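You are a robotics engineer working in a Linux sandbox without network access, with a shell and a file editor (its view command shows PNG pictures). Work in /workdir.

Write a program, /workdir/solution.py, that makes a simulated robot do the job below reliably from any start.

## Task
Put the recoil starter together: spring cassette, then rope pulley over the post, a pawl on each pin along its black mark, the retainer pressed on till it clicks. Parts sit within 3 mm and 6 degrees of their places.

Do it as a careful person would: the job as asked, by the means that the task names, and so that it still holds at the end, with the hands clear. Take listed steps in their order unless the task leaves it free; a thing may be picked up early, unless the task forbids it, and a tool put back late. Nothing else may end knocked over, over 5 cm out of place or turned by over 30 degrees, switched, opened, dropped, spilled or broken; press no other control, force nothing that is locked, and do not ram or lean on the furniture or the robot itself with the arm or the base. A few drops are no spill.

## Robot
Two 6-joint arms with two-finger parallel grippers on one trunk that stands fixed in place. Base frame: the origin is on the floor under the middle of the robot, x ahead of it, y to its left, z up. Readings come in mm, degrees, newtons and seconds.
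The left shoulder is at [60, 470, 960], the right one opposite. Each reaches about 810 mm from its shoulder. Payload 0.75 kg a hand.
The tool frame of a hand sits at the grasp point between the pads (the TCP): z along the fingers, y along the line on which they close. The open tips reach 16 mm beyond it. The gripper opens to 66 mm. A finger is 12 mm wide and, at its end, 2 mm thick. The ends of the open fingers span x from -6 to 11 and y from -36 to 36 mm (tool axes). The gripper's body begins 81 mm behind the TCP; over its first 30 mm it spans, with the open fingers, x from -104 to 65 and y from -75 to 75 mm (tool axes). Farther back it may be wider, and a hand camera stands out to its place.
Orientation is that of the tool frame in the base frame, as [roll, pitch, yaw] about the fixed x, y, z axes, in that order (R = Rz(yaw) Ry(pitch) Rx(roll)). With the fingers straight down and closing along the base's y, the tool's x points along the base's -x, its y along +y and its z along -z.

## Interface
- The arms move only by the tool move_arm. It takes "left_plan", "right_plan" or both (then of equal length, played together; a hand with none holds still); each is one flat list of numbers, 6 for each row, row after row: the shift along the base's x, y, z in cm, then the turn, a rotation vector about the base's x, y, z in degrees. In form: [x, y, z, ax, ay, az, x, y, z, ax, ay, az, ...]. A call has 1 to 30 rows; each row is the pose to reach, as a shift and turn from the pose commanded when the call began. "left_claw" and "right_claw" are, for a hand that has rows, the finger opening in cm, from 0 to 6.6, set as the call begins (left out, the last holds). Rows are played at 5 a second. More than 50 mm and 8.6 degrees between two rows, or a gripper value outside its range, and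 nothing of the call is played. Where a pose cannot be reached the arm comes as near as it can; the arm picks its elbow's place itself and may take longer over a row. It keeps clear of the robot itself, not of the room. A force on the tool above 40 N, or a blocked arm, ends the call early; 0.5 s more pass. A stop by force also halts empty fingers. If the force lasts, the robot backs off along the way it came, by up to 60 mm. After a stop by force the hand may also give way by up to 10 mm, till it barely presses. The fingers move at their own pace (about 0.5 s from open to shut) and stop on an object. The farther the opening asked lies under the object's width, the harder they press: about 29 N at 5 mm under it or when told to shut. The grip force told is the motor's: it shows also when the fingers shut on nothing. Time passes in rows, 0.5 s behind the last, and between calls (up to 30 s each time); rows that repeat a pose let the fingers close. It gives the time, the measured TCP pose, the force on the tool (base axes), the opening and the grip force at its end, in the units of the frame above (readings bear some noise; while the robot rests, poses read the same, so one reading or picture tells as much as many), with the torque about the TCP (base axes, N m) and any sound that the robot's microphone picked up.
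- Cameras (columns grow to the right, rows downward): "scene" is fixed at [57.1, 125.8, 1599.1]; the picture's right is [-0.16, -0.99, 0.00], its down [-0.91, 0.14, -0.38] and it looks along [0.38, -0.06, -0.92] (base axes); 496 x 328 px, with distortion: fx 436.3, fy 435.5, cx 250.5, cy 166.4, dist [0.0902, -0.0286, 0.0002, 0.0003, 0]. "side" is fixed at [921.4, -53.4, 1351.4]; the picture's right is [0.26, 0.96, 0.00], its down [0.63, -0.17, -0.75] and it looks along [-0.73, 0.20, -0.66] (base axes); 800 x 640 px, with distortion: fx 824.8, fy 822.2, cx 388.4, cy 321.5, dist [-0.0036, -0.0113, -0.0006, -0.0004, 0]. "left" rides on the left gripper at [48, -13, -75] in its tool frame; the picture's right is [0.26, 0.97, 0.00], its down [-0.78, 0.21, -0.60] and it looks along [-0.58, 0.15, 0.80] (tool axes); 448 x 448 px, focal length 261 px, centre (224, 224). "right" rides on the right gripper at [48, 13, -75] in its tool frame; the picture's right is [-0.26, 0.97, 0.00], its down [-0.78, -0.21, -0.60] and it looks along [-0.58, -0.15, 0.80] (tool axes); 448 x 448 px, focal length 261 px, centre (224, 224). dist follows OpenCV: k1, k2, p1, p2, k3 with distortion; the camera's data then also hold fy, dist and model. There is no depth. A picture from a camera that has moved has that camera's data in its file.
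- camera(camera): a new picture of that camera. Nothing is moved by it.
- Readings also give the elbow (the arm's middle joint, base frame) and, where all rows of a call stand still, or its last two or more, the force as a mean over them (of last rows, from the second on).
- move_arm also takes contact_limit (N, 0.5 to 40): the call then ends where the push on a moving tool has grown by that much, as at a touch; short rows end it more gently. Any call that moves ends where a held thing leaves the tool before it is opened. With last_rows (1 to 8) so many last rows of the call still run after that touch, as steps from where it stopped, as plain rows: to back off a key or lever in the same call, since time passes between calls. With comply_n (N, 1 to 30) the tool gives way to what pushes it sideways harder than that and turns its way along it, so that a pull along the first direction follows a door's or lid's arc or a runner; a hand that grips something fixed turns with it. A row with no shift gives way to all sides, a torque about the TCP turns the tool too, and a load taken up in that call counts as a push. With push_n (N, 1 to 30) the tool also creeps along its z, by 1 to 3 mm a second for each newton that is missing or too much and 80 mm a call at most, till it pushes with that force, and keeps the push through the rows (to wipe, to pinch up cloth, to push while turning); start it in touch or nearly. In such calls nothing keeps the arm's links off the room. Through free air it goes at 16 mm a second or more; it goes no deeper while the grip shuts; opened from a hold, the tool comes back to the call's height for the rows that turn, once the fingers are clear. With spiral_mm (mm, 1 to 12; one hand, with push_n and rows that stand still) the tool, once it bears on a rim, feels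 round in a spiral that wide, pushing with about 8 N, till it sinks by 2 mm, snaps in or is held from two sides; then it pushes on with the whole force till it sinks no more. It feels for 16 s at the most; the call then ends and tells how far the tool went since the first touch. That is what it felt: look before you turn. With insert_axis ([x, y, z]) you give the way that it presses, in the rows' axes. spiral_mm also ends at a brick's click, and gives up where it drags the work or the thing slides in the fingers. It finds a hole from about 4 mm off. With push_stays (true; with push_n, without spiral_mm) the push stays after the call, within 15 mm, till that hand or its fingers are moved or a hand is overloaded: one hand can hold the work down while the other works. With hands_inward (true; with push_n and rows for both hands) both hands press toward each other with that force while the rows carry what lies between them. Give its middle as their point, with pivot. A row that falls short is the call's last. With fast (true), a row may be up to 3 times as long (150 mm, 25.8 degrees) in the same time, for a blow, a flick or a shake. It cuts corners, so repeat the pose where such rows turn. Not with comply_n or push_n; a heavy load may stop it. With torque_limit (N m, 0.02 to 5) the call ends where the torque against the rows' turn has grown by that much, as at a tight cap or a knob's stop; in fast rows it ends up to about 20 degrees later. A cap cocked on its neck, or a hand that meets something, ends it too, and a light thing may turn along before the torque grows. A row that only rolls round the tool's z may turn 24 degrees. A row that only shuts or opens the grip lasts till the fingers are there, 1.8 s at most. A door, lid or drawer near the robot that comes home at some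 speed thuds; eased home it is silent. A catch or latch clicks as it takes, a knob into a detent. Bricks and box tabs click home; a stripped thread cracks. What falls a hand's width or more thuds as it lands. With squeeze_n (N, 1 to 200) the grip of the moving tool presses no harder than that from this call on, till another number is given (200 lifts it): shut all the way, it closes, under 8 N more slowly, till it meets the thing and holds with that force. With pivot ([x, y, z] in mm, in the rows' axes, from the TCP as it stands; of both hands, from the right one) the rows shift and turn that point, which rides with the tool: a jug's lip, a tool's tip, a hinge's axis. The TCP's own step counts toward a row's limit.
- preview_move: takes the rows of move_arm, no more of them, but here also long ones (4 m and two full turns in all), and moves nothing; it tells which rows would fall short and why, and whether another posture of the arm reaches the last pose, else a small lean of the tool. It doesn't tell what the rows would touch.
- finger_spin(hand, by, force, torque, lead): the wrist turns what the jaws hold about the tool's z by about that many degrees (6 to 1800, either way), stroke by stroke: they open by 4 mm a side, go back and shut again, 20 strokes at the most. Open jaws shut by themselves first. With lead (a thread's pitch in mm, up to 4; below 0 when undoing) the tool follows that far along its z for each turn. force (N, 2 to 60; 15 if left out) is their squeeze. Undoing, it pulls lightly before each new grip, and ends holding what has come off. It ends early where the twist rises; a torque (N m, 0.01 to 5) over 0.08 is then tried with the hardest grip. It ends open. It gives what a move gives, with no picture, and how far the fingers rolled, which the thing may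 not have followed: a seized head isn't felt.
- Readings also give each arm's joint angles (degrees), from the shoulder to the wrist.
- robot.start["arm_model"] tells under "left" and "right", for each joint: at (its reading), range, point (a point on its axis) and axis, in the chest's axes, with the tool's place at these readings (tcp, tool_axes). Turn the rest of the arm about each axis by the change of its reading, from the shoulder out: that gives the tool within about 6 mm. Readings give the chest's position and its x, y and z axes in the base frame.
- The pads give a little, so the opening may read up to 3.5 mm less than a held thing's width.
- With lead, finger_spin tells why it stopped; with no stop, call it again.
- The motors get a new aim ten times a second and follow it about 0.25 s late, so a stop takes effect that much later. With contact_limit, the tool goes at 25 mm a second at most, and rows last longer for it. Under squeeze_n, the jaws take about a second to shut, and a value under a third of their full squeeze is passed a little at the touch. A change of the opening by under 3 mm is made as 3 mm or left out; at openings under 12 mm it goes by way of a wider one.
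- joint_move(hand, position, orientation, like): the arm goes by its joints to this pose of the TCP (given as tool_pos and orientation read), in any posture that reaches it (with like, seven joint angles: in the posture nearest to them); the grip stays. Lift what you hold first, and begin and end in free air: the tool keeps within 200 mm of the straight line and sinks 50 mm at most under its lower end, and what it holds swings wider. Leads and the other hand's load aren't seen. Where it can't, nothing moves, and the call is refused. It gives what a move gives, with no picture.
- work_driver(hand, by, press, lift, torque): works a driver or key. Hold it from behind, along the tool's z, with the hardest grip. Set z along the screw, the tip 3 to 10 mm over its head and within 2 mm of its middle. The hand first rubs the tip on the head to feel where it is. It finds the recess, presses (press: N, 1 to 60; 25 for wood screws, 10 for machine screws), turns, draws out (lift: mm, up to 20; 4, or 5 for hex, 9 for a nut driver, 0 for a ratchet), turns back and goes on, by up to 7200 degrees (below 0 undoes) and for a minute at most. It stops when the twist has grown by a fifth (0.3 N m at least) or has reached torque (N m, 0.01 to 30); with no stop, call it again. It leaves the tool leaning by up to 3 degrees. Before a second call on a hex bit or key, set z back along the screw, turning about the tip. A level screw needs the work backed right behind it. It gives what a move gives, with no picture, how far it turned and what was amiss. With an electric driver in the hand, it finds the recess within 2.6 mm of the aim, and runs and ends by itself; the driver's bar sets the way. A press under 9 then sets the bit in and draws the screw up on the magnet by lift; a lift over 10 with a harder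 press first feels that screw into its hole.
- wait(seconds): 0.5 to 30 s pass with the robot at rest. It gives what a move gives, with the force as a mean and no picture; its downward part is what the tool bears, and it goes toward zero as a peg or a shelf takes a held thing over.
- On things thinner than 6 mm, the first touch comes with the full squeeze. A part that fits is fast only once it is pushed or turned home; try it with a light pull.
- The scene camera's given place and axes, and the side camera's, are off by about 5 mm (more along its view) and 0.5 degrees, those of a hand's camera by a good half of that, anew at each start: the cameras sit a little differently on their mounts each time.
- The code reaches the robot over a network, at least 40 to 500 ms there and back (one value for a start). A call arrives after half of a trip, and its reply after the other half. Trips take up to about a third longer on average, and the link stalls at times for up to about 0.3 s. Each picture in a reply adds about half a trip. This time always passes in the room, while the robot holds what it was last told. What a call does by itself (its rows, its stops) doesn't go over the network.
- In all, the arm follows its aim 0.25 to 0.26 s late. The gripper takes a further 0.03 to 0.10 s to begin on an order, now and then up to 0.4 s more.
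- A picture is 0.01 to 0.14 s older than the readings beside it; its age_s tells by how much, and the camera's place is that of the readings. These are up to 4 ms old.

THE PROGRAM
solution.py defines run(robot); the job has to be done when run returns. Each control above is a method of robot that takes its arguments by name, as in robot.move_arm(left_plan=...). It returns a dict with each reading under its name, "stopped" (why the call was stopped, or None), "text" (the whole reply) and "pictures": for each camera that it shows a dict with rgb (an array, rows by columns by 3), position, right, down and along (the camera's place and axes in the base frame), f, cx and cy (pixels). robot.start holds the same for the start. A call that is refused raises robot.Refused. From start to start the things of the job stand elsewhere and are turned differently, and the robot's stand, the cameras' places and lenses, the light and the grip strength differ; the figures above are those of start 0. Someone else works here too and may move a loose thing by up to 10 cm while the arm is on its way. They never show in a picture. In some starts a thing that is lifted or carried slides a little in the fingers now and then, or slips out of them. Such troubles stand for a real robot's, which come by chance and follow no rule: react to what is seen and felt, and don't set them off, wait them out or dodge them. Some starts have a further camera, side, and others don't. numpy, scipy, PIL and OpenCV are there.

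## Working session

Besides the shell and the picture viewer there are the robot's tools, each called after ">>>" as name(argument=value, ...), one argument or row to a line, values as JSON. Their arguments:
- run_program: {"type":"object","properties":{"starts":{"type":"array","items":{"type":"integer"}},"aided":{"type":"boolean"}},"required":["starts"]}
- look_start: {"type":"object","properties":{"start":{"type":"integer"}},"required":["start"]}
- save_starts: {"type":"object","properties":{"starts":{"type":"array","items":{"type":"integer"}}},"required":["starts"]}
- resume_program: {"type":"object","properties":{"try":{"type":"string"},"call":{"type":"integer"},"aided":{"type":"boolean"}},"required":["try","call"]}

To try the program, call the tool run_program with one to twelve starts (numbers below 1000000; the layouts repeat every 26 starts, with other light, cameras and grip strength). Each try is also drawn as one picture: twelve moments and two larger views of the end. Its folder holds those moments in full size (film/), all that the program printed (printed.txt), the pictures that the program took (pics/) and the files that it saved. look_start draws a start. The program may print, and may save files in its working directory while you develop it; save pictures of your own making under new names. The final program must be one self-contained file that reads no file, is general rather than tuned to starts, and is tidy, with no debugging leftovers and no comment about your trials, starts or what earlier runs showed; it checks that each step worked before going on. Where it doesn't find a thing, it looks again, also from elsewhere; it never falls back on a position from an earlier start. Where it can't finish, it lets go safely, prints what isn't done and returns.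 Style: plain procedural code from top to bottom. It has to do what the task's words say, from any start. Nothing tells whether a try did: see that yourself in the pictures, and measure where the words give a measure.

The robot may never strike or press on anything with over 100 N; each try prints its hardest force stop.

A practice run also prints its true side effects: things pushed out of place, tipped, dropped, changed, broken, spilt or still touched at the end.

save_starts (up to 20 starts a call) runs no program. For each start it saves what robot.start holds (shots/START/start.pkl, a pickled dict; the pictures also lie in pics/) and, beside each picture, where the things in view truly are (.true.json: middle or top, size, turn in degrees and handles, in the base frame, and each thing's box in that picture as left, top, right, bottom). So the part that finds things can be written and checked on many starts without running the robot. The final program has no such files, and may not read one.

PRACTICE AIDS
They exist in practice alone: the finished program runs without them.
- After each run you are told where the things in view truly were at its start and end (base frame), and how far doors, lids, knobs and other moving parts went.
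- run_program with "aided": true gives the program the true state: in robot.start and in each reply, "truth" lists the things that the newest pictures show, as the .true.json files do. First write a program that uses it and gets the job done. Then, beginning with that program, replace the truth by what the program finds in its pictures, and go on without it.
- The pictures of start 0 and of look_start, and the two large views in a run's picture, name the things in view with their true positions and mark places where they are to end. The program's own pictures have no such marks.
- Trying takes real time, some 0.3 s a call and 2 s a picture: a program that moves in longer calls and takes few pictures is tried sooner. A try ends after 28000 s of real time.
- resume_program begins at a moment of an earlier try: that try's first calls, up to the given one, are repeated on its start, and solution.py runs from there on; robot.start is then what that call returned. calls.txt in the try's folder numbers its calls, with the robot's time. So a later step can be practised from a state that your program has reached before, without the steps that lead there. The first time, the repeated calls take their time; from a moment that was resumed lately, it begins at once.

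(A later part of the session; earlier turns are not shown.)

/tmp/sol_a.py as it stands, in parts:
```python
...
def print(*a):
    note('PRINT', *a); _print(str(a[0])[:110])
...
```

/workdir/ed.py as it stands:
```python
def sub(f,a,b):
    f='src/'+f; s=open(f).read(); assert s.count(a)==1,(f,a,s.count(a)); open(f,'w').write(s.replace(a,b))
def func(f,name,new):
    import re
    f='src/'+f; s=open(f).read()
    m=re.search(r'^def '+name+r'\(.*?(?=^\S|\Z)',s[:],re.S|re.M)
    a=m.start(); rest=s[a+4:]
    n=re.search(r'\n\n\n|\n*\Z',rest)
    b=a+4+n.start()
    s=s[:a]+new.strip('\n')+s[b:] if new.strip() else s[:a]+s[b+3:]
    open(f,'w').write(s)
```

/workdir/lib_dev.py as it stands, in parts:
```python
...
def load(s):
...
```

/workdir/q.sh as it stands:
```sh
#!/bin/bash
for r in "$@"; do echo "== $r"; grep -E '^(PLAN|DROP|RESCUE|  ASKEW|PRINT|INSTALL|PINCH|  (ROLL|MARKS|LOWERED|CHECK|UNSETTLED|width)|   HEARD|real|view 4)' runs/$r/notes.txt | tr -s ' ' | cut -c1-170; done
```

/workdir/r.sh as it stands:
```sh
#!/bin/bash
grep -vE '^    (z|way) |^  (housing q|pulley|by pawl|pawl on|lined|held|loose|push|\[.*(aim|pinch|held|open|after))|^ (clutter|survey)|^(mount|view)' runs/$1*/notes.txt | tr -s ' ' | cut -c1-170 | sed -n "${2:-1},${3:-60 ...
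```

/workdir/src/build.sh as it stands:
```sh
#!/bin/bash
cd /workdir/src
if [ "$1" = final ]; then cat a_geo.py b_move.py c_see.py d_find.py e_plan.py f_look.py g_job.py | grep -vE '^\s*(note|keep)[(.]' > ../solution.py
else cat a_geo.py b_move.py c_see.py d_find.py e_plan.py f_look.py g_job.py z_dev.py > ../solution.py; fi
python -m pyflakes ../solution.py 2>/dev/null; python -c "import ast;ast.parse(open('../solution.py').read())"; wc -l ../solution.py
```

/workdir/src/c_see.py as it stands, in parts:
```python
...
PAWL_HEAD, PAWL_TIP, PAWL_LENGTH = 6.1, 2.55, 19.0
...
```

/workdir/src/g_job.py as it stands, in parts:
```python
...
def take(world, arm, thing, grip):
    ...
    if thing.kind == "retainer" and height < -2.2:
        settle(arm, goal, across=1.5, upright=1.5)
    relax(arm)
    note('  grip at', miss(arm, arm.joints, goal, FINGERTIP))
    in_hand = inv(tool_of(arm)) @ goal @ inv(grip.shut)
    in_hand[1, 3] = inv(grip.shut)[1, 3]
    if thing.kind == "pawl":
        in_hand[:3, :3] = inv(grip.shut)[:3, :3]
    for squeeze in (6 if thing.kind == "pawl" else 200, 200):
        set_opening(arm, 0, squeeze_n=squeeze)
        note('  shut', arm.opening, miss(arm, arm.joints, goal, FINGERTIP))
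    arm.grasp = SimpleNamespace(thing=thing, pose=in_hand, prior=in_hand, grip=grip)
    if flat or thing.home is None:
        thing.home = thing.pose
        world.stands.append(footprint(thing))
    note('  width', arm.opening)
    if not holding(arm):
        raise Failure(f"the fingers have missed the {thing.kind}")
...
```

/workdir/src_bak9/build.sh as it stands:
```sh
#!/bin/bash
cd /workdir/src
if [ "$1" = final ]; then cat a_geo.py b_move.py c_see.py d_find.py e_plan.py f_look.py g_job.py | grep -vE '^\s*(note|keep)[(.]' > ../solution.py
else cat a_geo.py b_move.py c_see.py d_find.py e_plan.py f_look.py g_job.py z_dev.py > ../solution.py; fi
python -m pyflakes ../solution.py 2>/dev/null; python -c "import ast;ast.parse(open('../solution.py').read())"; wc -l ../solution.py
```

```bash
cd /workdir; for f in runs/0[5-6]*/notes.txt; do awk -v f=$f '/^PLAN pawl.* w 25.7/{p=1;c=0;print f, $0} p&&/^  shut/{print "   ",$0; c++} p&&/^PRINT/{print "   ",$0} p&&/^(INSTALL|  \[[0-9]+ open_)/{p=0}' $f; done | tr -s ' ' | cut -c1-150 | head -120
```

```text
runs/050_start132/notes.txt PLAN pawl 9.38 left tilt 30 w 25.7 relay [480. 180.] [-48.15 67.97 46.6 -1.5 36.47 6.01]
 shut 26.6 [ 0.25 -0.28 -0.66 0.52 0.43 -0.07]
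 shut 25.8 [ 0.25 -0.28 -0.86 0.52 0.43 -0.07]
runs/050_start132/notes.txt PLAN pawl 11.4 left tilt 35 w 25.7 relay [480. 180.] [-42.08 67.78 49.04 16.71 30.91 -23.42]
 shut 26.3 [-1.17 2.47 -2.16 1.05 1.09 -0.07]
 shut 25.8 [-1.39 2.03 -2.25 0.84 1.21 0.06]
runs/054_start169/notes.txt PLAN pawl 7.79 left tilt 25 w 25.7 relay [440. 320.] [-53.92 65.2 50.23 0.68 36.27 -4.98]
 shut 26.6 [ 0.65 0.08 -0.12 -0.07 0.84 -0.57]
 shut 25.9 [ 0.51 0.54 -0.2 0.08 0.97 -0.56]
runs/054_start171/notes.txt PLAN pawl 8.73 left tilt 20 w 25.7 relay [300. 20.] [-47.58 67.8 44.24 20. 52.91 -45.83]
 shut 0.0 [-1.44 1.4 -0.3 0.75 0.77 -0.07]
 shut 0.0 [-1.54 1.41 -0.4 0.76 0.77 -0.07]
 PRINT Trouble: the fingers have missed the pawl.
runs/054_start177/notes.txt PLAN pawl 8.01 left tilt 20 w 25.7 relay [400. 140.] [-35.87 66.77 45.64 -14.93 50.84 29.63]
 shut 26.5 [ 0.15 0.33 -0.13 0.03 -0.14 0.05]
 shut 25.9 [-0.2 -0.22 -0.07 -0.15 -0.03 0.08]
runs/054_start177/notes.txt PLAN pawl 9.33 left tilt 30 w 25.7 relay [400. 140.] [-42.34 66.95 48.46 5.45 36.6 -18.02]
 shut 26.5 [-0.23 0.51 -0.88 0.37 0.09 -0.16]
 shut 25.7 [ 0.2 1.01 -0.94 0.34 0.08 0.24]
runs/056_start184/notes.txt PLAN pawl 9.88 left tilt 35 w 25.7 relay [500. 260.] [-46.63 65.84 53.08 -13.13 28.33 23.49]
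 shut 26.5 [-2. 2.09 -1.73 0.81 0.9 0.16]
 shut 25.8 [-2.08 1.58 -1.61 0.76 0.78 -0.08]
runs/056_start184/notes.txt PLAN pawl 10.33 left tilt 35 w 25.7 relay [500. 260.] [-42.09 67.88 48.73 16.44 31.11 -22.89]
 shut 26.5 [-0.36 0.47 -0.84 0.18 -0.19 0.05]
 shut 25.7 [-0.58 0.58 -1.16 0.24 -0.11 0.05]
runs/056_start187/notes.txt PLAN pawl 8.62 left tilt 20 w 25.7 relay [380. 120.] [-49.81 67.15 45.14 2.68 47.2 0.76]
 shut 26.7 [-1.1 1.77 -0.06 0.76 0.98 -0.6 ]
 shut 26.0 [-0.24 1.08 0.22 0.57 0.58 -0.6 ]
runs/059_start195/notes.txt PLAN pawl 7.75 left tilt 25 w 25.7 relay [480. 320.] [-53.97 65.25 50.2 1.05 36.22 -5.59]
 shut 26.4 [-0.51 -0.27 -0.3 0.63 0.51 -0.06]
 shut 26.0 [-0.45 -0.19 -0.31 0.62 0.52 -0.17]
runs/059_start197/notes.txt PLAN pawl 13.52 left tilt -25 w 25.7 relay [340. 80.] [-49.9 66.45 49.18 28.7 49.7 118.92]
 shut 26.7 [ 0.48 -0.92 -1.02 0.06 0.29 -0.05]
 shut 25.8 [ 0.13 -0.41 -1.23 0.16 0.39 -0.01]
runs/059_start203/notes.txt PLAN pawl 8.28 left tilt -20 w 25.7 relay [380. 180.] [ -35.61 65.38 48.95 -15.25 48.93 -149.69]
 shut 26.6 [ 0.33 0.85 0.15 0.6 0.28 -0. ]
 shut 26.0 [-0.71 0.17 -0.01 0.54 0.56 0.1 ]
runs/059_start203/notes.txt PLAN pawl 9.52 left tilt 30 w 25.7 relay [400. 140.] [-41.02 66.46 49.4 -1.72 35.3 -4.7 ]
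 shut 26.6 [-0.14 0.34 0.15 0.28 0.37 -0.47]
 shut 26.0 [-0.25 0.43 -0.05 0.28 0.37 -0.47]
 PRINT Trouble: the left arm was stopped: stopped in row 23 (left hand): the held thing left the tool; the commanded pose is now the measured one.
runs/061_start210/notes.txt PLAN pawl 9.91 left tilt 35 w 25.7 relay [500. 260.] [-46.54 65.8 53.17 -13.62 28.43 24.09]
 shut 26.8 [ 0.02 0.18 -0.44 0.35 0.4 0.11]
 shut 26.0 [ 0.43 0.71 -0.75 0.52 0.31 0.03]
runs/061_start210/notes.txt PLAN pawl 10.33 left tilt 35 w 25.7 relay [500. 260.] [-42.05 68. 48.46 16.56 31.4 -23.25]
 shut 26.4 [-1.59 -0.08 -1.11 0.23 0.9 -0.47]
 shut 25.8 [-1.94 0.68 -1.77 0.53 1.07 -0.46]
runs/063_start221/notes.txt PLAN pawl 7.79 left tilt 25 w 25.7 relay [480. 260.] [-53.96 65.19 50.26 1.04 36.3 -5.62]
 shut 26.7 [ 2.5 0.1 -0.14 0.28 0.91 -0.22]
 shut 26.1 [ 2.76 0.59 -0.11 0.48 0.83 -0.22]
 PRINT Trouble: the left arm was stopped: stopped in row 8 (left hand): the held thing left the tool; the commanded pose is now the measured one.
runs/063_start223/notes.txt PLAN pawl 10.35 left tilt -25 w 25.7 relay [420. 160.] [-49.91 66.21 49.66 28.74 49.31 119.12]
 shut 26.6 [-1.15 0.48 -1.4 0.1 1.04 -0.05]
 shut 25.7 [-0.71 -1.21 -1.85 -0.28 0.85 -0.31]
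runs/063_start229/notes.txt PLAN pawl 8.27 left tilt 20 w 25.7 relay [400. 140.] [-35.89 66.75 45.72 -14.8 50.71 29.83]
 shut 26.6 [-1.34 0.29 -0.02 0.05 0.38 -0.1 ]
 shut 25.8 [-1.32 0.97 -0.32 0.28 0.41 -0.25]
 PRINT Trouble: the left arm was stopped: stopped in row 8 (left hand): the held thing left the tool; the commanded pose is now the measured one.
runs/063_start229/notes.txt PLAN pawl 10.23 left tilt 35 w 25.7 relay [400. 140.] [-41.08 65.52 53.64 -0.74 27.02 -5.07]
 shut 26.6 [-1.05 0.69 -0.96 0.36 0.32 0.18]
 shut 25.8 [-1.16 0.56 -1.55 0.29 0.37 0.32]
runs/064_start236/notes.txt PLAN pawl 9.83 left tilt 30 w 25.7 relay [440. 200.] [-48.19 68.1 46.35 -1.24 36.61 5.56]
 shut 26.4 [-2.1 0.9 -1.21 0.44 0.55 -0.41]
 shut 25.7 [-1.89 1.01 -1.32 0.49 0.48 -0.46]
runs/064_start236/notes.txt PLAN pawl 10.4 left tilt 35 w 25.7 relay [440. 200.] [-42.14 67.83 48.92 16.8 31.01 -23.57]
 shut 26.4 [-2.07 0.51 -2.4 0.23 0.65 -0.3 ]
 shut 25.7 [-2.84 1.47 -3.26 0.51 0.95 -0.25]
runs/065_start249/notes.txt PLAN pawl 8.94 left tilt 20 w 25.7 relay [300. 20.] [-47.5 68.02 43.94 19.85 52.92 -45.9 ]
 shut 25.9 [-1.76 -0.37 -0.59 0.44 0.74 -0.34]
 shut 25.1 [-1.86 -0.37 -0.69 0.45 0.73 -0.34]
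runs/067_start255/notes.txt PLAN pawl 8.88 left tilt 30 w 25.7 relay [420. 160.] [-41.03 66.56 49.35 -1.77 35.21 -4.46]
 shut 26.5 [-1.37 1.85 -4.6 0.51 0.45 -0.76]
 shut 26.0 [-1.72 2.14 -4.93 0.34 0.67 -0.41]
runs/067_start262/notes.txt PLAN pawl 10.0 left tilt 35 w 25.7 relay [440. 200.] [-46.62 65.84 53.22 -13.12 28.23 23.35]
 shut 26.7 [ 0.97 2.93 -0.89 0.69 1.2 -0.05]
 shut 26.1 [ 1.41 2.65 -0.78 0.89 0.84 -0.18]
runs/067_start262/notes.txt PLAN pawl 10.89 left tilt 35 w 25.7 relay [440. 200.] [-42.23 68.11 48.4 17.38 31.5 -24.61]
 shut 26.4 [-0.49 0.58 -1.35 0.57 0.57 0.22]
 shut 25.8 [-1.02 0.06 -1.56 0.41 0.78 0.35]
 PRINT Trouble: the left arm was stopped: stopped in row 14 (left hand): the held thing left the tool; the commanded pose is now the measured one.
```

```bash
cd /workdir; ls runs/067_start262; ./r.sh 067_start262 45 110
```

```text
calls.txt
film
film.png
log.pkl
moves.pkl
notes.txt
pics
printed.txt
solution.py
w_cassette_0.pkl
w_pawl_112.pkl
w_pawl_181.pkl
w_pawl_206.pkl
w_pawl_211.pkl
w_pawl_214.pkl
w_pawl_217.pkl
w_pawl_220.pkl
w_pulley_69.pkl
 width 26.1
 [25 see_pawl t=257.7]
 sight pawl [442. 198.] 0 1.44 0.84 [440.44 200.98 702.07] -58.85
PLAN pawl 0.42 left tilt 0 w 10.5 seat [-17. 0.] [-35.49 45.1 89.28 0.87 46.7 35.85]
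 [26 over_pawl t=263.0]
 over 0.97 [ 0.31 0.34 -0.36 -0.01 -0.05 -0.2 ] -0.29
 [27 over_pawl t=266.3]
 over 1.0 [ 0.36 -0.14 -0.44 -0.1 0.08 0.1 ] -0.72
 grip at [ 1.17 -1.09 1.05 0.34 0.37 -0.06]
 shut 11.4 [ 3.3 -2.1 0.86 0.3 -0.16 0.04]
 shut 10.8 [ 2.29 -1.36 1.15 0.49 0.22 0.04]
 width 10.8
 LOWERED pawl 1.45
 ROLL 1.61 height 1.0
 CHECK pawl 0.95 [ 0.52 -0.72 -0.61 -0.46 -0.03 -0.1 ]
INSTALL pawl call 181
 [34 see_pawl t=307.7]
 sight pawl [586. 38.] 0 1.46 0.95 [588.79 39.8 701.99] -110.69
 direct inf relay 10.89 easiest 0.34
PLAN pawl 10.89 left tilt 35 w 25.7 relay [440. 200.] [-42.23 68.11 48.4 17.38 31.5 -24.61]
 [35 over_pawl t=314.5]
 over 0.99 [-1.2 0.53 0.07 -0.27 0.03 -1.09] 0.06
 [36 over_pawl t=318.0]
 over 1.0 [ 0.87 -0.02 0.45 -0.21 -0.02 0.17] 0.51
 grip at [-0.72 0.07 -1.26 0.48 0.74 0.3 ]
 shut 26.4 [-0.49 0.58 -1.35 0.57 0.57 0.22]
 shut 25.8 [-1.02 0.06 -1.56 0.41 0.78 0.35]
 width 25.8
 HEARD 204 342.0 ['stopped in row 14 (left hand): the held thing left the tool; the commanded pose is now the measured one']

PRINT Trouble: the left arm was stopped: stopped in row 14 (left hand): the held thing left the tool; the commanded pose is now the measured one.
INSTALL pawl call 206
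 [38 see_pawl t=350.0]
 sight pawl [646. 36.] 0 1.36 0.54 [656.91 36.26 701.92] -172.94
 ASKEW 0.96 [655.34 32.56 708.33] lean 90.08 r 223.63

PRINT Trouble: no hand can get at the pawl.
INSTALL pawl call 211
 [39 see_pawl t=363.5]
 sight pawl [650. 40.] 0 1.4 0.6 [655.34 34.85 702.17] 176.08
 ASKEW 0.96 [655.63 32. 708.02] lean 90.11 r 224.05

PRINT Trouble: no hand can get at the pawl.
INSTALL pawl call 214
 [40 see_pawl t=374.0]
 sight pawl [650. 40.] 0 1.39 0.6 [655.4 34.96 702.19] 176.2
 ASKEW 0.95 [655.44 31.72 707.94] lean 90.09 r 223.93

PRINT Trouble: no hand can get at the pawl.
INSTALL pawl call 217
 [41 see_pawl t=388.0]
 sight pawl [648. 36.] 0 0.6 0.45 [657.02 35.92 701.86] 177.46
 ASKEW 0.85 [647.5 31.26 708.31] lean 89.93 r 216.4

PRINT Trouble: no hand can get at the pawl.
INSTALL pawl call 220
 [42 see_pawl t=398.6]
 sight pawl [646. 36.] 0 1.02 0.45 [656.41 34.87 702.03] 175.78
 ASKEW 0.95 [644.86 30.9 708.33] lean 90.1 r 213.95

PRINT Trouble: no hand can get at the pawl.
PRINT Not done: pawl, retainer
real 375.11 cpu 54.3
```

```bash
cd /workdir; cat > _e.py <<'E'
from ed import *
sub('g_job.py','''    for squeeze in (6 if thing.kind == "pawl" else 200, 200):
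''','''    for squeeze in (6 if thing.kind == "pawl" else 200, 6 if thing.kind == "pawl" and grip.width > PAWL_LENGTH else 200):
''')
E
python _e.py; grep -n "^PAWL_\|PAWL_LENGTH *=\|PAWL_HEAD," src/c_see.py | head; src/build.sh; echo -n 067_start262/w_pawl_181.pkl > resume.txt; ls runs/063_start221 runs/063_start229 runs/059_start203 | grep -E 'w_|:'; for r in 063_start221 063_start229 059_start203; do grep -E "^INSTALL|left the tool" runs/$r/notes.txt | cut -c1-80; done
```

```text
5:PAWL_HEAD, PAWL_TIP, PAWL_LENGTH = 6.1, 2.55, 19.0
6:PAWL_TAPER = np.degrees(np.arcsin((PAWL_HEAD - PAWL_TIP) / PAWL_LENGTH))
9:ON_FLANK = from_vector((-6, 4.5, PAWL_HEAD, 90, 0, 0)) @ pose(yaw=-PAWL_TAPER)
85:        outline(*teardrop(PAWL_HEAD, PAWL_TIP, PAWL_LENGTH), 9, WARM, -1, FAR),
86:        outline(*teardrop(PAWL_HEAD, PAWL_TIP, PAWL_LENGTH), 9, LIGHT, 0, NEAR),
87:        outline(*teardrop(PAWL_HEAD, PAWL_TIP, PAWL_LENGTH), 0, WARM, -1, FOOT),
1952 ../solution.py
runs/059_start203:
w_cassette_0.pkl
w_pawl_131.pkl
w_pawl_200.pkl
w_pawl_219.pkl
w_pawl_310.pkl
w_pawl_396.pkl
w_pawl_439.pkl
w_pulley_89.pkl
w_retainer_479.pkl
runs/063_start221:
w_cassette_0.pkl
w_cassette_46.pkl
w_pawl_140.pkl
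w_pawl_172.pkl
w_pawl_189.pkl
w_pulley_93.pkl
w_retainer_256.pkl
w_retainer_322.pkl
runs/063_start229:
w_cassette_0.pkl
w_pawl_136.pkl
w_pawl_154.pkl
w_pawl_190.pkl
w_pawl_221.pkl
w_pulley_91.pkl
w_retainer_296.pkl
INSTALL cassette call 0
   HEARD 44 113.5 ['stopped in row 10 (left hand): the held thing left the tool;
PRINT Trouble: the left arm was stopped: stopped in row 10 (left hand): the held
INSTALL cassette call 46
INSTALL pulley call 93
INSTALL pawl call 140
INSTALL pawl call 172
   HEARD 186 308.3 ['stopped in row 8 (left hand): the held thing left the tool;
PRINT Trouble: the left arm was stopped: stopped in row 8 (left hand): the held 
INSTALL pawl call 189
INSTALL retainer call 256
   HEARD 319 514.1 ['stopped in row 9 (left hand): the held thing left the tool;
PRINT Trouble: the left arm was stopped: stopped in row 9 (left hand): the held 
INSTALL retainer call 322
INSTALL cassette call 0
INSTALL pulley call 91
INSTALL pawl call 136
   HEARD 151 203.1 ['stopped in row 8 (left hand): the held thing left the tool;
PRINT Trouble: the left arm was stopped: stopped in row 8 (left hand): the held 
INSTALL pawl call 154
INSTALL pawl call 190
INSTALL pawl call 221
INSTALL retainer call 296
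INSTALL cassette call 0
INSTALL pulley call 89
INSTALL pawl call 131
INSTALL pawl call 200
   HEARD 217 387.5 ['stopped in row 23 (left hand): the held thing left the tool
PRINT Trouble: the left arm was stopped: stopped in row 23 (left hand): the held
INSTALL pawl call 219
INSTALL pawl call 310
INSTALL pawl call 396
   HEARD 437 1134.5 ['heard: thud', 'stopped in row 8 (right hand): the held thi
PRINT Trouble: the right arm was stopped: stopped in row 8 (right hand): the hel
INSTALL pawl call 439
INSTALL retainer call 479
```

>>> resume_program(
  try="067_start262",
  call=181,
)

```text
start 262: the program ran to its end; ended at 615 s after 180 calls; force stops 0; side effects: none; picture: runs/068_start262/film.png
truly, at the start (base frame, mm): starter housing middle [426.0, 84.0, 729.0], turned 118.0 degrees; spring cassette middle [486.0, 290.0, 707.0], turned 56.0 degrees; rope pulley middle [569.0, 209.0, 718.0], turned 179.0 degrees; starter pawl middle [584.0, 36.0, 706.0], turned 159.0 degrees; starter pawl middle [506.0, -35.0, 706.0], turned -57.0 degrees; retainer middle [520.0, -108.0, 709.0], turned 59.0 degrees; fuel bottle cap middle [530.0, 389.0, 886.0], turned -45.0 degrees; fuel bottle middle [530.0, 389.0, 797.0], turned -45.0 degrees; funnel middle [643.0, 304.0, 752.0], turned -45.0 degrees; hose clips carton middle [721.0, 148.0, 737.0], turned -31.0 degrees; parts scale tare button middle [699.0, 494.0, 721.0], slid to -0.0 (shut 0.0, open 2.0)
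truly, at the end (base frame, mm): starter housing middle [426.0, 85.0, 729.0], turned 117.0 degrees; spring cassette middle [436.0, 89.0, 711.0], turned 97.0 degrees; rope pulley middle [436.0, 90.0, 732.0], turned -137.0 degrees; starter pawl middle [442.0, 107.0, 743.0], turned 53.0 degrees; starter pawl middle [429.0, 74.0, 743.0], turned -125.0 degrees; retainer middle [435.0, 89.0, 756.0], turned 95.0 degrees; fuel bottle cap middle [530.0, 389.0, 886.0], turned -45.0 degrees; fuel bottle middle [530.0, 389.0, 797.0], turned -45.0 degrees; index card middle [530.0, 672.0, 703.0], turned -39.0 degrees; ink pad middle [452.0, 834.0, 710.0], turned -45.0 degrees
truly, parts that move: parts scale tare button slides from 0 (shut) to 2 (open) mm: -0 at the start, -0 to -0 on the way, -0 at the end
Trouble: the left arm was stopped: stopped in row 5 (left hand): the held thing left the tool; the commanded p
Trouble: the left hand does not get to its goal.
The starter is assembled.
```

```bash
cd /workdir; ./r.sh 068_start262 1 70
```

```text
INSTALL pawl call 181
 [0 see_pawl t=307.5]
 sight pawl [584. 36.] 0 1.49 0.94 [588.9 39.73 701.96] -111.28
 direct inf relay 10.64 easiest 0.34
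PLAN pawl 10.64 left tilt 35 w 25.7 relay [440. 200.] [-42.11 68.05 48.53 16.7 31.25 -23.45]
 [1 over_pawl t=313.9]
 over 0.99 [-0.47 0.51 -0.09 -0.22 0.01 -0.34] -0.13
 [2 over_pawl t=317.3]
 over 0.99 [ 0.15 0.04 0.66 -0.29 0.05 0.24] 0.53
 grip at [-1. -0.33 -0.96 0.34 0.79 -0.45]
 shut 26.7 [-1.8 -1.74 -1.16 0.36 0.66 -0.59]
 shut 26.7 [-1.7 -1.74 -1.16 0.36 0.66 -0.59]
 width 26.7
 HEARD 205 346.4 ['heard: thud', 'stopped in row 5 (left hand): the held thing left the tool; the commanded pose is now the measured one']

PRINT Trouble: the left arm was stopped: stopped in row 5 (left hand): the held thing left the tool; the commanded pose is now the measured one.
INSTALL pawl call 207
 [4 see_pawl t=359.5]
 sight pawl [454. 226.] 0 1.43 0.85 [450.88 228.45 701.83] -32.25
PLAN pawl 5.95 left tilt -10 w 10.5 seat [17. 0.] [ -30.65 39.65 102.65 -3.67 29.1 -162.08]
 [5 over_pawl t=374.2]
 over 1.0 [-0. -1.34 -0.58 -0.32 0.15 -0.1 ] -0.75
 [6 over_pawl t=377.8]
 over 0.98 [-0.07 0.44 -0.33 -0.37 0.06 -0.34] -1.08
 grip at [-0.84 -0.16 -0.46 0.57 0.09 0.37]
 shut 11.1 [-1.39 0.16 -0.8 0.65 0.3 0.46]
 shut 10.8 [-0.96 0.05 -0.78 0.64 0.16 0.37]
 width 10.8
 UNSETTLED [-5.31 4.66 -7.88 1.02 1.14 0.05]

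PRINT Trouble: the left hand does not get to its goal.
INSTALL pawl call 257
 [10 see_pawl t=445.0]
 sight pawl [450. 230.] 0 0.99 0.92 [451.62 226.45 702.03] 147.29
PLAN pawl 1.72 left tilt -5 w 10.5 seat [17. 0.] [-32.4 47.19 85.04 2.07 53.77 12.04]
 [11 over_pawl t=451.1]
 over 1.0 [ 0.28 -0.7 -0.41 -0.13 0.03 -0.03] -0.38
 [12 over_pawl t=454.3]
 over 0.98 [-0. 0.1 -0.12 -0.27 -0.05 -0.39] -0.5
 grip at [-0.87 0.8 0.61 -0.02 0.61 -0.12]
 shut 11.4 [ 0.45 -0.47 0.1 -0.31 0.19 -0.12]
 shut 10.8 [-0.95 0.48 0.11 -0.09 0.54 -0.12]
 width 10.8
 LOWERED pawl 0.11
 ROLL -1.91 height 0.02
 CHECK pawl 0.98 [-0.65 -0.64 -0.29 -0.45 0.14 -0.49]
INSTALL retainer call 297
 [20 cal t=517.3]
 [21 cal t=521.3]
 [22 cal t=526.9]
 [23 cal t=530.8]
 [24 see_retainer t=534.8]
 sight retainer [ 518. -110.] 0 1.34 0.87 [ 521.01 -110.55 702.29] -0.0
 direct 7.92 relay 8.55 easiest 0.33
PLAN retainer 7.92 right tilt 30 w 20.5 seat [0. 0.] [ 42.63 51.2 81.45 -34.12 23.84 54.49]
 [25 inspect_pawl t=540.5]
 MARKS 2 [-1.28 0.85]
 [26 over_retainer t=546.4]
 over 0.83 [-0.03 0.16 1.44 0.05 -0.24 -0. ] 1.73
 [27 over_retainer t=549.6]
 over 0.81 [-0.97 -0.43 -0.66 0.05 -0.05 -0. ] 1.07
 grip at [-1.47 -1.03 -1.03 0.13 0.13 0.5 ]
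 shut 20.7 [-1.22 -0.58 -0.91 0.27 -0.03 0.45]
 shut 20.7 [-1.22 -0.68 -1.01 0.27 -0.03 0.45]
 width 20.7
 LOWERED retainer 2.29
 HEARD 352 595.3 ['heard: snap']
 CHECK retainer 0.75 [-0.39 -0.09 0.47 -0.49 2.03 -0. ]
PRINT The starter is assembled.
real 402.28 cpu 10.5
```

```bash
cd /workdir; grep -n -B14 -A8 UNSETTLED runs/068_start262/notes.txt | tr -s ' ' | cut -c1-170; cat > _t.py <<'E'
import pickle,numpy as np
np.set_printoptions(precision=1,suppress=True,linewidth=200)
M=pickle.load(open('runs/068_start262/moves.pkl','rb'))
for i,(side,start,path,way,cmd,q,free) in enumerate(M):
    if 28<i<62: print(i,side,len(path),'goal',path[-1],'cmd',cmd,'got',q,free)
E
python _t.py
```

```text
42- shut 11.1 [-1.39 0.16 -0.8 0.65 0.3 0.46]
43- shut 10.8 [-0.96 0.05 -0.78 0.64 0.16 0.37]
44- width 10.8
45- [7 held_pawl t=392.2]
46- held 0.78 [ 0.66 0.47 0.39 -0.28 0.18 -0.37]
47- loose 0.78 [ 0.49 0.47 0.67 -0.14 0.81 -0.22]
48- way 1 1.38 3
49- [8 aim_pawl t=404.6]
50- held 0.91 [ 0.82 0.6 0.06 0.11 -0.09 -0.65]
51- housing q 0.75 [ 0.09 0.01 0.57 0.1 -0.06 -0.03]
52- pawl on pin 0.74 [-0.25 0.1 0.07 -0.07 0.04 -1.07]
53- by pawl [0.6]
54- pulley q 0.7 [-0.05 0.33 1.13 -0.19 0.16 -0.31]
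55- pulley off [0.06 0.83] [array([ 0.14, -0.67])]
56: UNSETTLED [-5.31 4.66 -7.88 1.02 1.14 0.05]
57-
58-PRINT Trouble: the left hand does not get to its goal.
59- way 0 1.25 2
60- z 4.44 [ 3.24 -1.51 5.44] [2.5, -0.1, 1.5] 10.8
61- z 1.44 [ 2.8 -1.54 2.35] [2.4, -0.3, 2.2] 10.8
62- z -1.56 [ 2.21 -0.83 -0.05] [4.8, -3.0, 4.5] 10.8
63- z -3.51 [ 1.01 -0.29 -0.45] [-3.0, 2.9, 8.2] 10.8
64- z -5.06 [ 1.11 -0.28 -0.75] [-0.7, 1.7, 10.3] 10.8
29 left 1 goal [-43.6  60.3  47.    1.2  83.7   4. ] cmd [-43.5  58.7  46.2   1.2  83.6   4.2] got [-43.6  60.5  45.7   1.   84.3   4.3] True
30 left 1 goal [-43.6  61.1  45.7   1.2  84.8   4. ] cmd [-43.4  60.3  44.9   1.2  84.5   4.1] got [-43.6  61.4  45.    1.1  84.9   4.3] True
31 left 1 goal [-43.6  61.4  45.    1.1  85.5   4. ] cmd [-43.4  59.5  44.2   1.2  85.2   4.1] got [-43.6  61.5  44.5   1.2  85.4   3.9] True
32 left 1 goal [-43.6  61.7  44.5   1.2  85.9   4. ] cmd [-43.5  60.8  43.7   1.2  85.6   4.1] got [-43.6  62.1  43.2   1.1  86.3   4. ] True
33 left 1 goal [-43.6  60.5  46.9   1.1  83.8   4. ] cmd [-43.4  57.4  46.5   1.2  83.4   4.1] got [-43.6  60.1  45.8   1.2  83.7   4. ] True
34 left 2 goal [-43.6  59.6  45.8   1.2  84.3   4.1] cmd [-43.4  56.8  45.4   1.2  83.9   4.1] got [-43.6  59.6  45.5   1.2  84.2   4. ] True
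35 left 10 goal [-32.7  42.2  80.6   2.7  68.3  11. ] cmd [-32.3  41.2  81.    2.7  68.   11.1] got [-32.6  41.6  80.9   2.7  68.2  11. ] True
36 left 11 goal [-32.7  48.7  80.3   2.8  62.   10.8] cmd [-33.   48.3  79.8   2.7  61.8  10.9] got [-32.6  48.7  80.5   2.7  62.1  11. ] True
37 left 1 goal [-32.6  49.   80.5   2.5  61.   11. ] cmd [-32.7  48.6  80.1   2.5  60.6  10.9] got [-32.6  48.9  80.5   2.7  60.6  10.9] False
38 left 1 goal [-32.6  49.4  80.5   2.6  60.8  10.9] cmd [-32.7  49.   80.1   2.6  60.4  10.8] got [-32.6  49.1  80.7   2.7  59.9  10.9] False
39 left 1 goal [-32.6  49.6  80.7   2.6  60.4  10.9] cmd [-32.7  49.2  80.4   2.6  60.   10.8] got [-32.6  49.3  81.    2.7  59.5  10.9] False
40 left 1 goal [-32.6  49.7  81.    2.6  60.1  10.9] cmd [-32.7  49.3  80.6   2.6  59.8  10.8] got [-32.6  49.3  81.    2.7  59.8  10.9] False
41 left 1 goal [-32.6  49.9  81.    2.6  60.   10.9] cmd [-32.7  49.5  80.6   2.6  59.7  10.8] got [-32.6  49.4  80.9   2.7  59.7  11. ] False
42 left 1 goal [-32.6  50.1  80.9   2.6  60.   10.9] cmd [-32.7  49.7  80.6   2.6  59.7  10.8] got [-32.6  49.4  80.9   2.7  59.7  11. ] False
43 left 1 goal [-32.6  50.3  80.9   2.6  60.   10.9] cmd [-32.7  49.8  80.6   2.6  59.7  10.8] got [-32.6  49.4  80.9   2.7  59.7  11. ] False
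44 left 1 goal [-32.6  50.4  80.9   2.6  60.   10.9] cmd [-32.7  50.   80.6   2.6  59.7  10.8] got [-32.6  49.4  80.9   2.7  59.7  11. ] False
45 left 12 goal [-32.6  41.9  81.4   2.6  66.9  11.2] cmd [-32.7  39.7  80.7   2.6  66.5  11.1] got [-32.6  41.5  81.4   2.6  66.3  11.1] True
46 left 14 goal [-29.6  34.7  94.8  11.6  56.7  57.5] cmd [-29.4  32.9  94.8  11.6  56.9  57.6] got [-29.7  34.7  94.7  11.4  57.   57.5] True
47 left 16 goal [-32.4  39.4  85.4   2.   61.2  12.2] cmd [-32.7  39.4  84.8   2.2  61.1  12.3] got [-32.4  39.9  85.5   2.5  61.4  12.6] True
48 left 10 goal [-32.3  44.1  85.6   2.   56.3  12.2] cmd [-31.9  43.6  84.9   1.7  56.   12. ] got [-32.1  44.   85.7   1.8  56.4  12.2] True
49 left 8 goal [-32.3  47.   85.2   2.1  53.9  12.5] cmd [-32.8  46.5  84.4   2.   53.4  12.3] got [-32.5  46.9  85.4   1.8  53.4  12.2] True
50 left 1 goal [-32.5  46.9  85.4   2.6  53.5  12.1] cmd [-32.5  45.6  84.8   2.6  53.3  12. ] got [-32.5  46.9  85.3   2.5  53.2  12. ] True
51 left 1 goal [-32.5  47.1  85.3   2.5  53.4  12.2] cmd [-32.5  46.7  84.8   2.5  53.3  12.1] got [-32.5  47.1  85.3   2.5  53.3  12. ] False
52 left 12 goal [-32.5  39.4  85.7   2.4  60.6  12.2] cmd [-32.5  37.1  84.7   2.5  60.5  12.1] got [-32.5  39.   85.6   2.5  60.4  12. ] True
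53 left 8 goal [-43.6  54.1  55.9   1.2  75.9   5.5] cmd [-43.9  54.1  55.    1.2  76.    5.6] got [-43.7  54.4  56.4   1.3  75.7   5.8] True
54 left 2 goal [-43.5  55.   55.7   0.9  75.3   5.6] cmd [-43.1  54.7  54.4   0.8  75.5   5.4] got [-43.4  55.7  54.4   1.   76.1   5.5] True
55 left 1 goal [-43.4  55.7  54.4   0.7  76.6   5.7] cmd [-43.4  54.   54.3   0.6  76.4   5.6] got [-43.4  55.7  54.4   0.7  76.6   5.4] True
56 left 6 goal [-43.5  55.9  55.8   0.9  74.3   5.6] cmd [-43.8  55.   56.1   0.8  74.1   5.6] got [-43.4  56.   55.2   0.7  74.9   5.5] True
57 left 1 goal [-43.4  56.2  55.2   0.7  74.9   5.7] cmd [-43.4  55.3  55.6   0.7  74.6   5.8] got [-43.5  56.   55.4   0.8  74.8   5.7] True
58 left 1 goal [-43.5  56.   55.4   0.8  74.7   5.7] cmd [-43.5  54.3  55.8   0.7  74.4   5.7] got [-43.5  56.1  55.4   0.8  74.8   5.7] True
59 left 3 goal [-43.4  56.4  54.7   0.8  75.2   5.2] cmd [-43.4  55.6  54.7   0.7  74.9   5.2] got [-43.4  56.2  55.4   0.7  75.1   5.6] True
60 left 1 goal [-43.4  56.1  55.4   0.7  74.5   5.2] cmd [-43.4  53.6  55.3   0.6  74.3   5.1] got [-43.5  55.8  55.5   0.7  74.5   5.2] True
61 left 1 goal [-43.5  56.   55.5   0.8  74.4   5.2] cmd [-43.5  55.5  55.4   0.7  74.2   5.1] got [-43.5  56.3  55.4   0.7  74.6   5.2] True
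```

```bash
cd /workdir; cat > _t.py <<'E'
import pickle,numpy as np
np.set_printoptions(precision=1,suppress=True,linewidth=200)
M=pickle.load(open('runs/068_start262/moves.pkl','rb'))
for i,(side,start,path,way,cmd,q,free) in enumerate(M):
    if 19<i<34: print(i,side,len(path),'goal',path[-1],'cmd',cmd,'got',q,free)
E
python _t.py; grep -c UNSETTLED runs/0[56]*/notes.txt | grep -v ':0' | wc -l; grep -l "does not get to its goal" runs/0[456]*/notes.txt; grep -h -A0 UNSETTLED runs/06*/notes.txt | tr -s ' ' | head -40
```

```text
20 left 1 goal [ -30.4   39.8  102.8   -5.3   28.8 -159.8] cmd [ -30.5   39.6  102.3   -5.2   28.7 -159.8] got [ -30.4   39.7  102.8   -5.1   28.6 -159.8] False
21 left 12 goal [ -30.4   30.6  103.3   -3.9   37.1 -161.3] cmd [ -30.5   28.5  102.4   -3.7   37.  -161.3] got [ -30.4   30.2  103.5   -3.7   36.6 -160.8] True
22 left 51 goal [-43.7  58.9  46.9   1.6  85.2   4.3] cmd [-44.1  59.   46.5   1.7  85.5   3.8] got [-43.9  59.6  46.7   1.8  85.4   3.7] True
23 left 3 goal [-43.6  59.7  46.6   1.2  84.8   4. ] cmd [-43.2  59.1  45.7   1.   84.9   4.1] got [-43.6  60.1  46.    1.3  85.3   3.7] True
24 left 1 goal [-43.6  60.1  46.    1.2  85.3   4. ] cmd [-43.5  58.4  45.9   1.   85.1   4.2] got [-43.6  60.1  46.    1.1  85.    3.7] True
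25 left 5 goal [-43.6  60.6  46.7   1.2  83.9   4. ] cmd [-43.4  59.7  47.    1.   83.8   4.3] got [-43.6  60.3  47.7   1.   83.9   4.1] True
26 left 1 goal [-43.6  60.   47.7   1.2  83.    4. ] cmd [-43.5  57.6  46.9   1.1  83.    4.3] got [-43.6  60.1  47.4   1.   83.4   4.1] True
27 left 1 goal [-43.6  60.1  47.4   1.2  83.4   4. ] cmd [-43.4  58.5  46.6   1.1  83.2   4.3] got [-43.6  60.   47.1   1.   83.4   4.1] True
28 left 1 goal [-43.6  60.3  47.1   1.2  83.5   4. ] cmd [-43.5  59.6  46.3   1.2  83.4   4.2] got [-43.6  60.3  47.    1.2  83.4   4.1] True
29 left 1 goal [-43.6  60.3  47.    1.2  83.7   4. ] cmd [-43.5  58.7  46.2   1.2  83.6   4.2] got [-43.6  60.5  45.7   1.   84.3   4.3] True
30 left 1 goal [-43.6  61.1  45.7   1.2  84.8   4. ] cmd [-43.4  60.3  44.9   1.2  84.5   4.1] got [-43.6  61.4  45.    1.1  84.9   4.3] True
31 left 1 goal [-43.6  61.4  45.    1.1  85.5   4. ] cmd [-43.4  59.5  44.2   1.2  85.2   4.1] got [-43.6  61.5  44.5   1.2  85.4   3.9] True
32 left 1 goal [-43.6  61.7  44.5   1.2  85.9   4. ] cmd [-43.5  60.8  43.7   1.2  85.6   4.1] got [-43.6  62.1  43.2   1.1  86.3   4. ] True
33 left 1 goal [-43.6  60.5  46.9   1.1  83.8   4. ] cmd [-43.4  57.4  46.5   1.2  83.4   4.1] got [-43.6  60.1  45.8   1.2  83.7   4. ] True
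28
runs/056_start188/notes.txt
runs/063_start218/notes.txt
runs/068_start262/notes.txt
 UNSETTLED [-1.05 1.43 -0.68 -0.13 -0.13 -0.15]
--
 UNSETTLED [ 1.12 0.14 1.02 0.12 -0.34 -0.06]
--
 UNSETTLED [-3.72 4.13 -5.43 1.25 0.55 -0.06]
--
 UNSETTLED [-1.47 -0.89 -2.31 0.33 -0.26 -0.24]
--
 UNSETTLED [-1.9 -2.04 -2.98 0.12 -0.24 -0.3 ]
--
 UNSETTLED [ 0.72 -0.38 1.07 -0.14 -0.29 0.08]
--
 UNSETTLED [-1.64 -1.38 -3.12 0.39 -0.07 -0.09]
--
 UNSETTLED [ 0.22 1.62 -1.29 -0.05 0.52 -0. ]
 UNSETTLED [-0.09 0.2 0.8 -0.95 0.03 -0.31]
--
 UNSETTLED [ 4.98 0.59 1.18 0.44 -0.98 0.36]
--
 UNSETTLED [-1.18 0.4 -3.02 -0.45 -0.37 0.19]
--
 UNSETTLED [ 0.08 -0.15 0.9 0.88 0.71 0.22]
--
 UNSETTLED [-0.27 0.98 -0.96 -0.28 -0.2 -0.26]
--
 UNSETTLED [-0.62 0.17 -1.49 0.39 -0.05 -0.01]
--
 UNSETTLED [ 0.46 -0.47 1.68 1.15 0.16 0.31]
--
 UNSETTLED [-1.66 0.95 -2.67 0.09 0.51 0.02]
--
 UNSETTLED [-1.88 2.17 -3.3 0.3 0.28 0.15]
--
 UNSETTLED [-5.31 4.66 -7.88 1.02 1.14 0.05]
```

```bash
cd /workdir; echo -n 063_start221/w_pawl_172.pkl > resume.txt; grep -A7 "HEARD 186" runs/063_start221/notes.txt | tr -s ' ' | cut -c1-150;  grep -A7 "HEARD 151" runs/063_start229/notes.txt | tr -s ' ' | cut -c1-150
```

```text
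 HEARD 186 308.3 ['stopped in row 8 (left hand): the held thing left the tool; the commanded pose is now the measured one']

PRINT Trouble: the left arm was stopped: stopped in row 8 (left hand): the held thing left the tool; the commanded pose is now the measured one.
INSTALL pawl call 189
 way 0 30.76 2
 [40 see_pawl t=316.1]
 sight pawl [472. -60.] 0 1.46 1.0 [474.15 -67.69 702.56] 91.61
 direct inf relay 6.23 easiest 0.29
 HEARD 151 203.1 ['stopped in row 8 (left hand): the held thing left the tool; the commanded pose is now the measured one']

PRINT Trouble: the left arm was stopped: stopped in row 8 (left hand): the held thing left the tool; the commanded pose is now the measured one.
INSTALL pawl call 154
 way 0 1.66 2
 [25 see_pawl t=210.9]
 sight pawl [564. 38.] 0 1.34 0.57 [573.83 39.2 702.1 ] -145.12
 ASKEW 0.95 [566.04 39.38 709.92] lean 21.07 r 123.63
```

>>> resume_program(
  try="063_start221",
  call=172,
)

```text
start 221: the program ran to its end; ended at 643 s after 206 calls; force stops 0; side effects: none; picture: runs/069_start221/film.png
truly, at the start (base frame, mm): starter housing middle [455.0, 186.0, 729.0], turned -45.0 degrees; spring cassette middle [433.0, 359.0, 707.0], turned 103.0 degrees; rope pulley middle [343.0, 277.0, 718.0], turned 123.0 degrees; starter pawl middle [547.0, 146.0, 706.0], turned 43.0 degrees; starter pawl middle [456.0, -58.0, 706.0], turned 129.0 degrees; retainer middle [452.0, 20.0, 709.0], turned -52.0 degrees; fuel bottle cap middle [460.0, 460.0, 886.0], turned -45.0 degrees; fuel bottle middle [460.0, 460.0, 797.0], turned -45.0 degrees; funnel middle [573.0, 375.0, 752.0], turned -45.0 degrees; parts scale tare button middle [629.0, 565.0, 721.0], slid to -0.0 (shut 0.0, open 2.0); hose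 clips carton middle [651.0, 219.0, 737.0], turned -31.0 degrees
truly, at the end (base frame, mm): starter housing middle [402.0, 149.0, 729.0], turned -40.0 degrees; spring cassette middle [396.0, 140.0, 711.0], turned 98.0 degrees; rope pulley middle [395.0, 140.0, 732.0], turned 49.0 degrees; starter pawl middle [400.0, 157.0, 743.0], turned 59.0 degrees; starter pawl middle [390.0, 123.0, 743.0], turned -118.0 degrees; retainer middle [395.0, 141.0, 756.0], turned -45.0 degrees; fuel bottle cap middle [460.0, 460.0, 886.0], turned -45.0 degrees; fuel bottle middle [460.0, 460.0, 797.0], turned -45.0 degrees; index card middle [460.0, 742.0, 703.0], turned -39.0 degrees; parts scale tare button middle [629.0, 565.0, 721.0], slid to -0.0 (shut 0.0, open 2.0); funnel middle [573.0, 375.0, 752.0], turned -45.0 degrees
truly, parts that move: parts scale tare button slides from 0 (shut) to 2 (open) mm: -0 at the start, -0 to -0 on the way, -0 at the end
The starter is assembled.
```

```bash
cd /workdir; ./q.sh 069_start221 | head -20; grep -n "squeeze in" src/g_job.py solution.py; ls runs | tail -3; cat drops.txt; echo -n 063_start229/w_pawl_136.pkl > resume.txt
```

```text
== 069_start221
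INSTALL pawl call 172
PLAN pawl 6.61 right tilt 10 w 10.5 relay [460. -40.] [46.44 57.39 63.05 0.84 49.58 -4.19]
view 4 [ 0. -0.02 -0.05 -1.81 -2.22 -0.81] [407.02 137.59 700.22] -40.36 misfit 0.78 base [-22.21 6.97 1.84] 0.48
PLAN pawl 6.67 right tilt 15 w 10.5 relay [460. -40.] [44.21 56.33 66.64 3.91 44.4 -6.02]
 width 10.9
PLAN pawl 6.02 left tilt -20 w 10.5 seat [17. 0.] [-54.64 67.53 44.49 9.17 46.81 149.73]
 width 10.9
 LOWERED pawl 1.89
 ROLL 2.94 height 1.88
 ROLL 1.55 height 1.45
 CHECK pawl 1.0 [-0.3 -0.31 -0.12 0.06 0.69 -6.57]
INSTALL retainer call 254
PLAN retainer 1.14 left tilt 10 w 20.5 seat [0. 0.] [-49.58 59.48 57.71 -0.53 49.51 -5.26]
 MARKS 2 [-5.45 -4.41]
PINCH -0.32 left 14.84 yaw 180.0 [-45.57 45.52 78.93 -3.11 57.03 -15.21]
 MARKS 2 [ 3.38 -5.64]
PINCH -0.06 left 14.96 yaw -0.0 [-44.07 33.85 102.48 0.61 35.54 -17.25]
 MARKS 2 [4.44 2.77]
PINCH -0.09 left 14.17 yaw 180.0 [-45.63 45.52 78.88 -3.06 57.1 -14.81]
src/g_job.py:226:    for squeeze in (6 if thing.kind == "pawl" else 200, 6 if thing.kind == "pawl" and grip.width > PAWL_LENGTH else 200):
solution.py:1529:    for squeeze in (6 if thing.kind == "pawl" else 200, 6 if thing.kind == "pawl" and grip.width > PAWL_LENGTH else 200):
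067_start266
068_start262
069_start221
```

>>> resume_program(
  try="063_start229",
  call=136,
)

```text
start 229: the program ran to its end; ended at 485 s after 207 calls; force stops 0; side effects: none; picture: runs/070_start229/film.png
truly, at the start (base frame, mm): starter housing middle [502.0, 143.0, 729.0], turned -44.0 degrees; spring cassette middle [339.0, 145.0, 707.0], turned 70.0 degrees; rope pulley middle [453.0, -25.0, 718.0], turned 61.0 degrees; starter pawl middle [556.0, 19.0, 706.0], turned 141.0 degrees; starter pawl middle [550.0, 58.0, 706.0], turned 119.0 degrees; retainer middle [404.0, 284.0, 709.0], turned 173.0 degrees; fuel bottle cap middle [495.0, 424.0, 886.0], turned -45.0 degrees; fuel bottle middle [495.0, 424.0, 797.0], turned -45.0 degrees; funnel middle [608.0, 339.0, 752.0], turned -45.0 degrees; hose clips carton middle [686.0, 184.0, 737.0], turned -31.0 degrees
truly, at the end (base frame, mm): starter housing middle [503.0, 142.0, 729.0], turned -44.0 degrees; spring cassette middle [496.0, 134.0, 711.0], turned 65.0 degrees; rope pulley middle [495.0, 135.0, 732.0], turned 91.0 degrees; starter pawl middle [487.0, 151.0, 743.0], turned -78.0 degrees; starter pawl middle [503.0, 119.0, 743.0], turned -78.0 degrees; retainer middle [495.0, 134.0, 756.0], turned 167.0 degrees; fuel bottle cap middle [495.0, 424.0, 886.0], turned -45.0 degrees; fuel bottle middle [495.0, 424.0, 797.0], turned -45.0 degrees; index card middle [495.0, 707.0, 703.0], turned -39.0 degrees
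Trouble: the left arm was stopped: stopped in row 12 (left hand): the held thing left the tool; the commanded 
Trouble: the left arm was stopped: stopped in row 20 (left hand): the held thing left the tool; the commanded 
Trouble: the fingers have missed the pawl.
The starter is assembled.
```

```bash
cd /workdir; ./r.sh 070_start229 1 80; ./q.sh 069_start221 | tail -14
```

```text
INSTALL pawl call 136
 [0 see_pawl t=183.2]
 sight pawl [562. 74.] 0 1.59 1.0 [568.36 76.21 702.26] -149.82
 direct inf relay 8.29 easiest 0.43
PLAN pawl 8.29 left tilt 20 w 25.7 relay [400. 140.] [-35.89 66.83 45.56 -14.79 50.79 29.83]
 [1 over_pawl t=188.3]
 over 0.99 [ 0.45 0.06 -0.21 -0.44 0.01 0.14] 0.05
 [2 over_pawl t=191.2]
 over 0.97 [-0.02 0.22 0.59 -0.39 -0.14 -0.15] 0.64
 grip at [0.24 0.07 0.46 0.12 0.19 0.23]
 shut 26.6 [-0.67 0.09 0.07 0.02 0.56 0.31]
 shut 26.6 [-0.56 -0. 0.27 0.02 0.56 0.31]
 width 26.6
 HEARD 157 210.1 ['stopped in row 12 (left hand): the held thing left the tool; the commanded pose is now the measured one']

PRINT Trouble: the left arm was stopped: stopped in row 12 (left hand): the held thing left the tool; the commanded pose is now the measured one.
INSTALL pawl call 159
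 [4 see_pawl t=218.6]
 CHECK pawl 0.41 [ -0.64 0.39 -0.71 -0.17 0.14 -96.68]
 CHECK pawl 0.4 [-0.03 3.6 0.32 0.2 0.02 83.1 ]
 sight pawl [474. 88.] 0 1.38 0.63 [472.16 88.19 701.95] -26.29
 ASKEW 1.0 [455.35 101.11 723.47] lean 0.1 r 69.26
RESCUE 1.47 left tilt 0 open 24.5 10.5 risk 0.71 z [-0. -0. -1.] y [ 0.28 0.96 -0. ] gap 1.91
 [5 over_pawl t=234.4]
 over 0.95 [-0.62 0.71 -0.64 2.6 0.35 0.3 ] 20.83
 [6 over_pawl t=236.8]
 over 0.89 [-0.53 -0.12 0.85 -0.98 0.21 -0.06] 21.68
 grip at [ 1.68 -0.77 1.79 0.09 -0.22 0.07]
 shut 11.0 [ 0.72 -1.35 1.65 0.05 -0. 0.09]
 shut 10.6 [ 0.7 -1.12 1.64 0.08 0.09 0.09]
 width 10.6
 [9 see_pawl t=266.5]
 sight pawl [424. 54.] 0 1.51 0.85 [421.46 57.8 702.02] -60.47
PLAN pawl 2.37 left tilt 5 w 10.5 seat [-17. 0.] [-48.13 55.55 66.79 -6.75 54.19 24.85]
 [10 over_pawl t=270.7]
 over 0.98 [ 0.05 -0.34 -0.17 -0.06 0.13 -0.49] -0.15
 [11 over_pawl t=273.7]
 over 1.0 [ 0.05 0.31 0.12 0. 0.18 -0.07] -0.03
 grip at [-0.2 -0.24 -0.85 -0.32 0.01 -0.12]
 shut 11.0 [-0.6 0.08 -1.14 -0.23 0.04 -0.12]
 shut 10.6 [-0.81 0.27 -1.24 -0.23 0.04 -0.13]
 width 10.6
 LOWERED pawl 1.25
 ROLL 2.1 height 0.76
 CHECK pawl 0.97 [ 0.24 -0.75 -0.22 -0.63 -0.13 -0.06]
INSTALL pawl call 221
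 [18 see_pawl t=309.1]
 sight pawl [568. 36.] 0 1.53 0.99 [573.97 39.5 702.04] -128.11
 direct inf relay 9.5 easiest 0.41
PLAN pawl 9.5 left tilt 30 w 25.7 relay [400. 140.] [-41.06 66.48 49.56 -1.65 35.12 -4.4 ]
 [19 over_pawl t=313.7]
 over 0.99 [ 0.26 -0.12 0.67 -0.39 -0.03 0.31] 0.71
 [20 over_pawl t=316.3]
 over 0.99 [ 0.05 0.14 0.36 -0.22 -0.06 -0.18] 1.07
 grip at [-1.58 2.07 -2.11 0.76 0.32 0.11]
 shut 26.6 [-2.57 1.7 -2.95 0.54 0.48 0.14]
 shut 26.6 [-2.67 1.79 -3.06 0.54 0.48 0.14]
 width 26.6
 HEARD 239 334.8 ['stopped in row 20 (left hand): the held thing left the tool; the commanded pose is now the measured one']

PRINT Trouble: the left arm was stopped: stopped in row 20 (left hand): the held thing left the tool; the commanded pose is now the measured one.
INSTALL pawl call 241
 [22 see_pawl t=343.7]
 sight pawl [444. 38.] 0 1.51 1.0 [441.73 42.19 702.14] -51.32
PLAN pawl 4.14 left tilt 5 w 10.5 seat [17. 0.] [-47.89 60.71 55.94 -5.73 59.61 15.25]
 [23 over_pawl t=348.6]
 over 0.98 [-0.23 0.02 0.03 0. 0.02 0.04] 0.17
 [24 over_pawl t=351.5]
 over 1.0 [ 0.46 0.05 0.09 -0.01 -0.01 -0.04] 0.27
 grip at [-4.69 4.33 -5.12 0.22 0.62 -0.32]
 shut 0.0 [-6.09 7.29 -6.16 0.84 0.74 -0.5 ]
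 shut 0.0 [-5.98 7.2 -5.96 0.84 0.74 -0.49]
 width 0.0

PRINT Trouble: the fingers have missed the pawl.
INSTALL pawl call 260
 [25 see_pawl t=372.9]
 sight pawl [418. 66.] 0 1.55 1.0 [413.23 64.01 701.86] 11.8
PLAN pawl 1.58 left tilt -5 w 10.5 seat [17. 0.] [-50.79 53.82 70.62 0.66 53.67 125.61]
 [26 over_pawl t=379.5]
PINCH -0.32 left 14.84 yaw 180.0 [-45.57 45.52 78.93 -3.11 57.03 -15.21]
 MARKS 2 [ 3.38 -5.64]
PINCH -0.06 left 14.96 yaw -0.0 [-44.07 33.85 102.48 0.61 35.54 -17.25]
 MARKS 2 [4.44 2.77]
PINCH -0.09 left 14.17 yaw 180.0 [-45.63 45.52 78.88 -3.06 57.1 -14.81]
 MARKS 2 [1.95 3.1 ]
PINCH 0.61 left 13.28 yaw -0.0 [-44.01 33.97 102.34 0.47 35.53 -16.08]
 MARKS 2 [ 1.66 -1.94]
 width 20.5
 LOWERED retainer 1.63
 HEARD 369 625.1 ['heard: snap']
 CHECK retainer 0.76 [-0.34 0.23 0.91 0.02 -0.33 0. ]
PRINT The starter is assembled.
real 413.29 cpu 15.33
```

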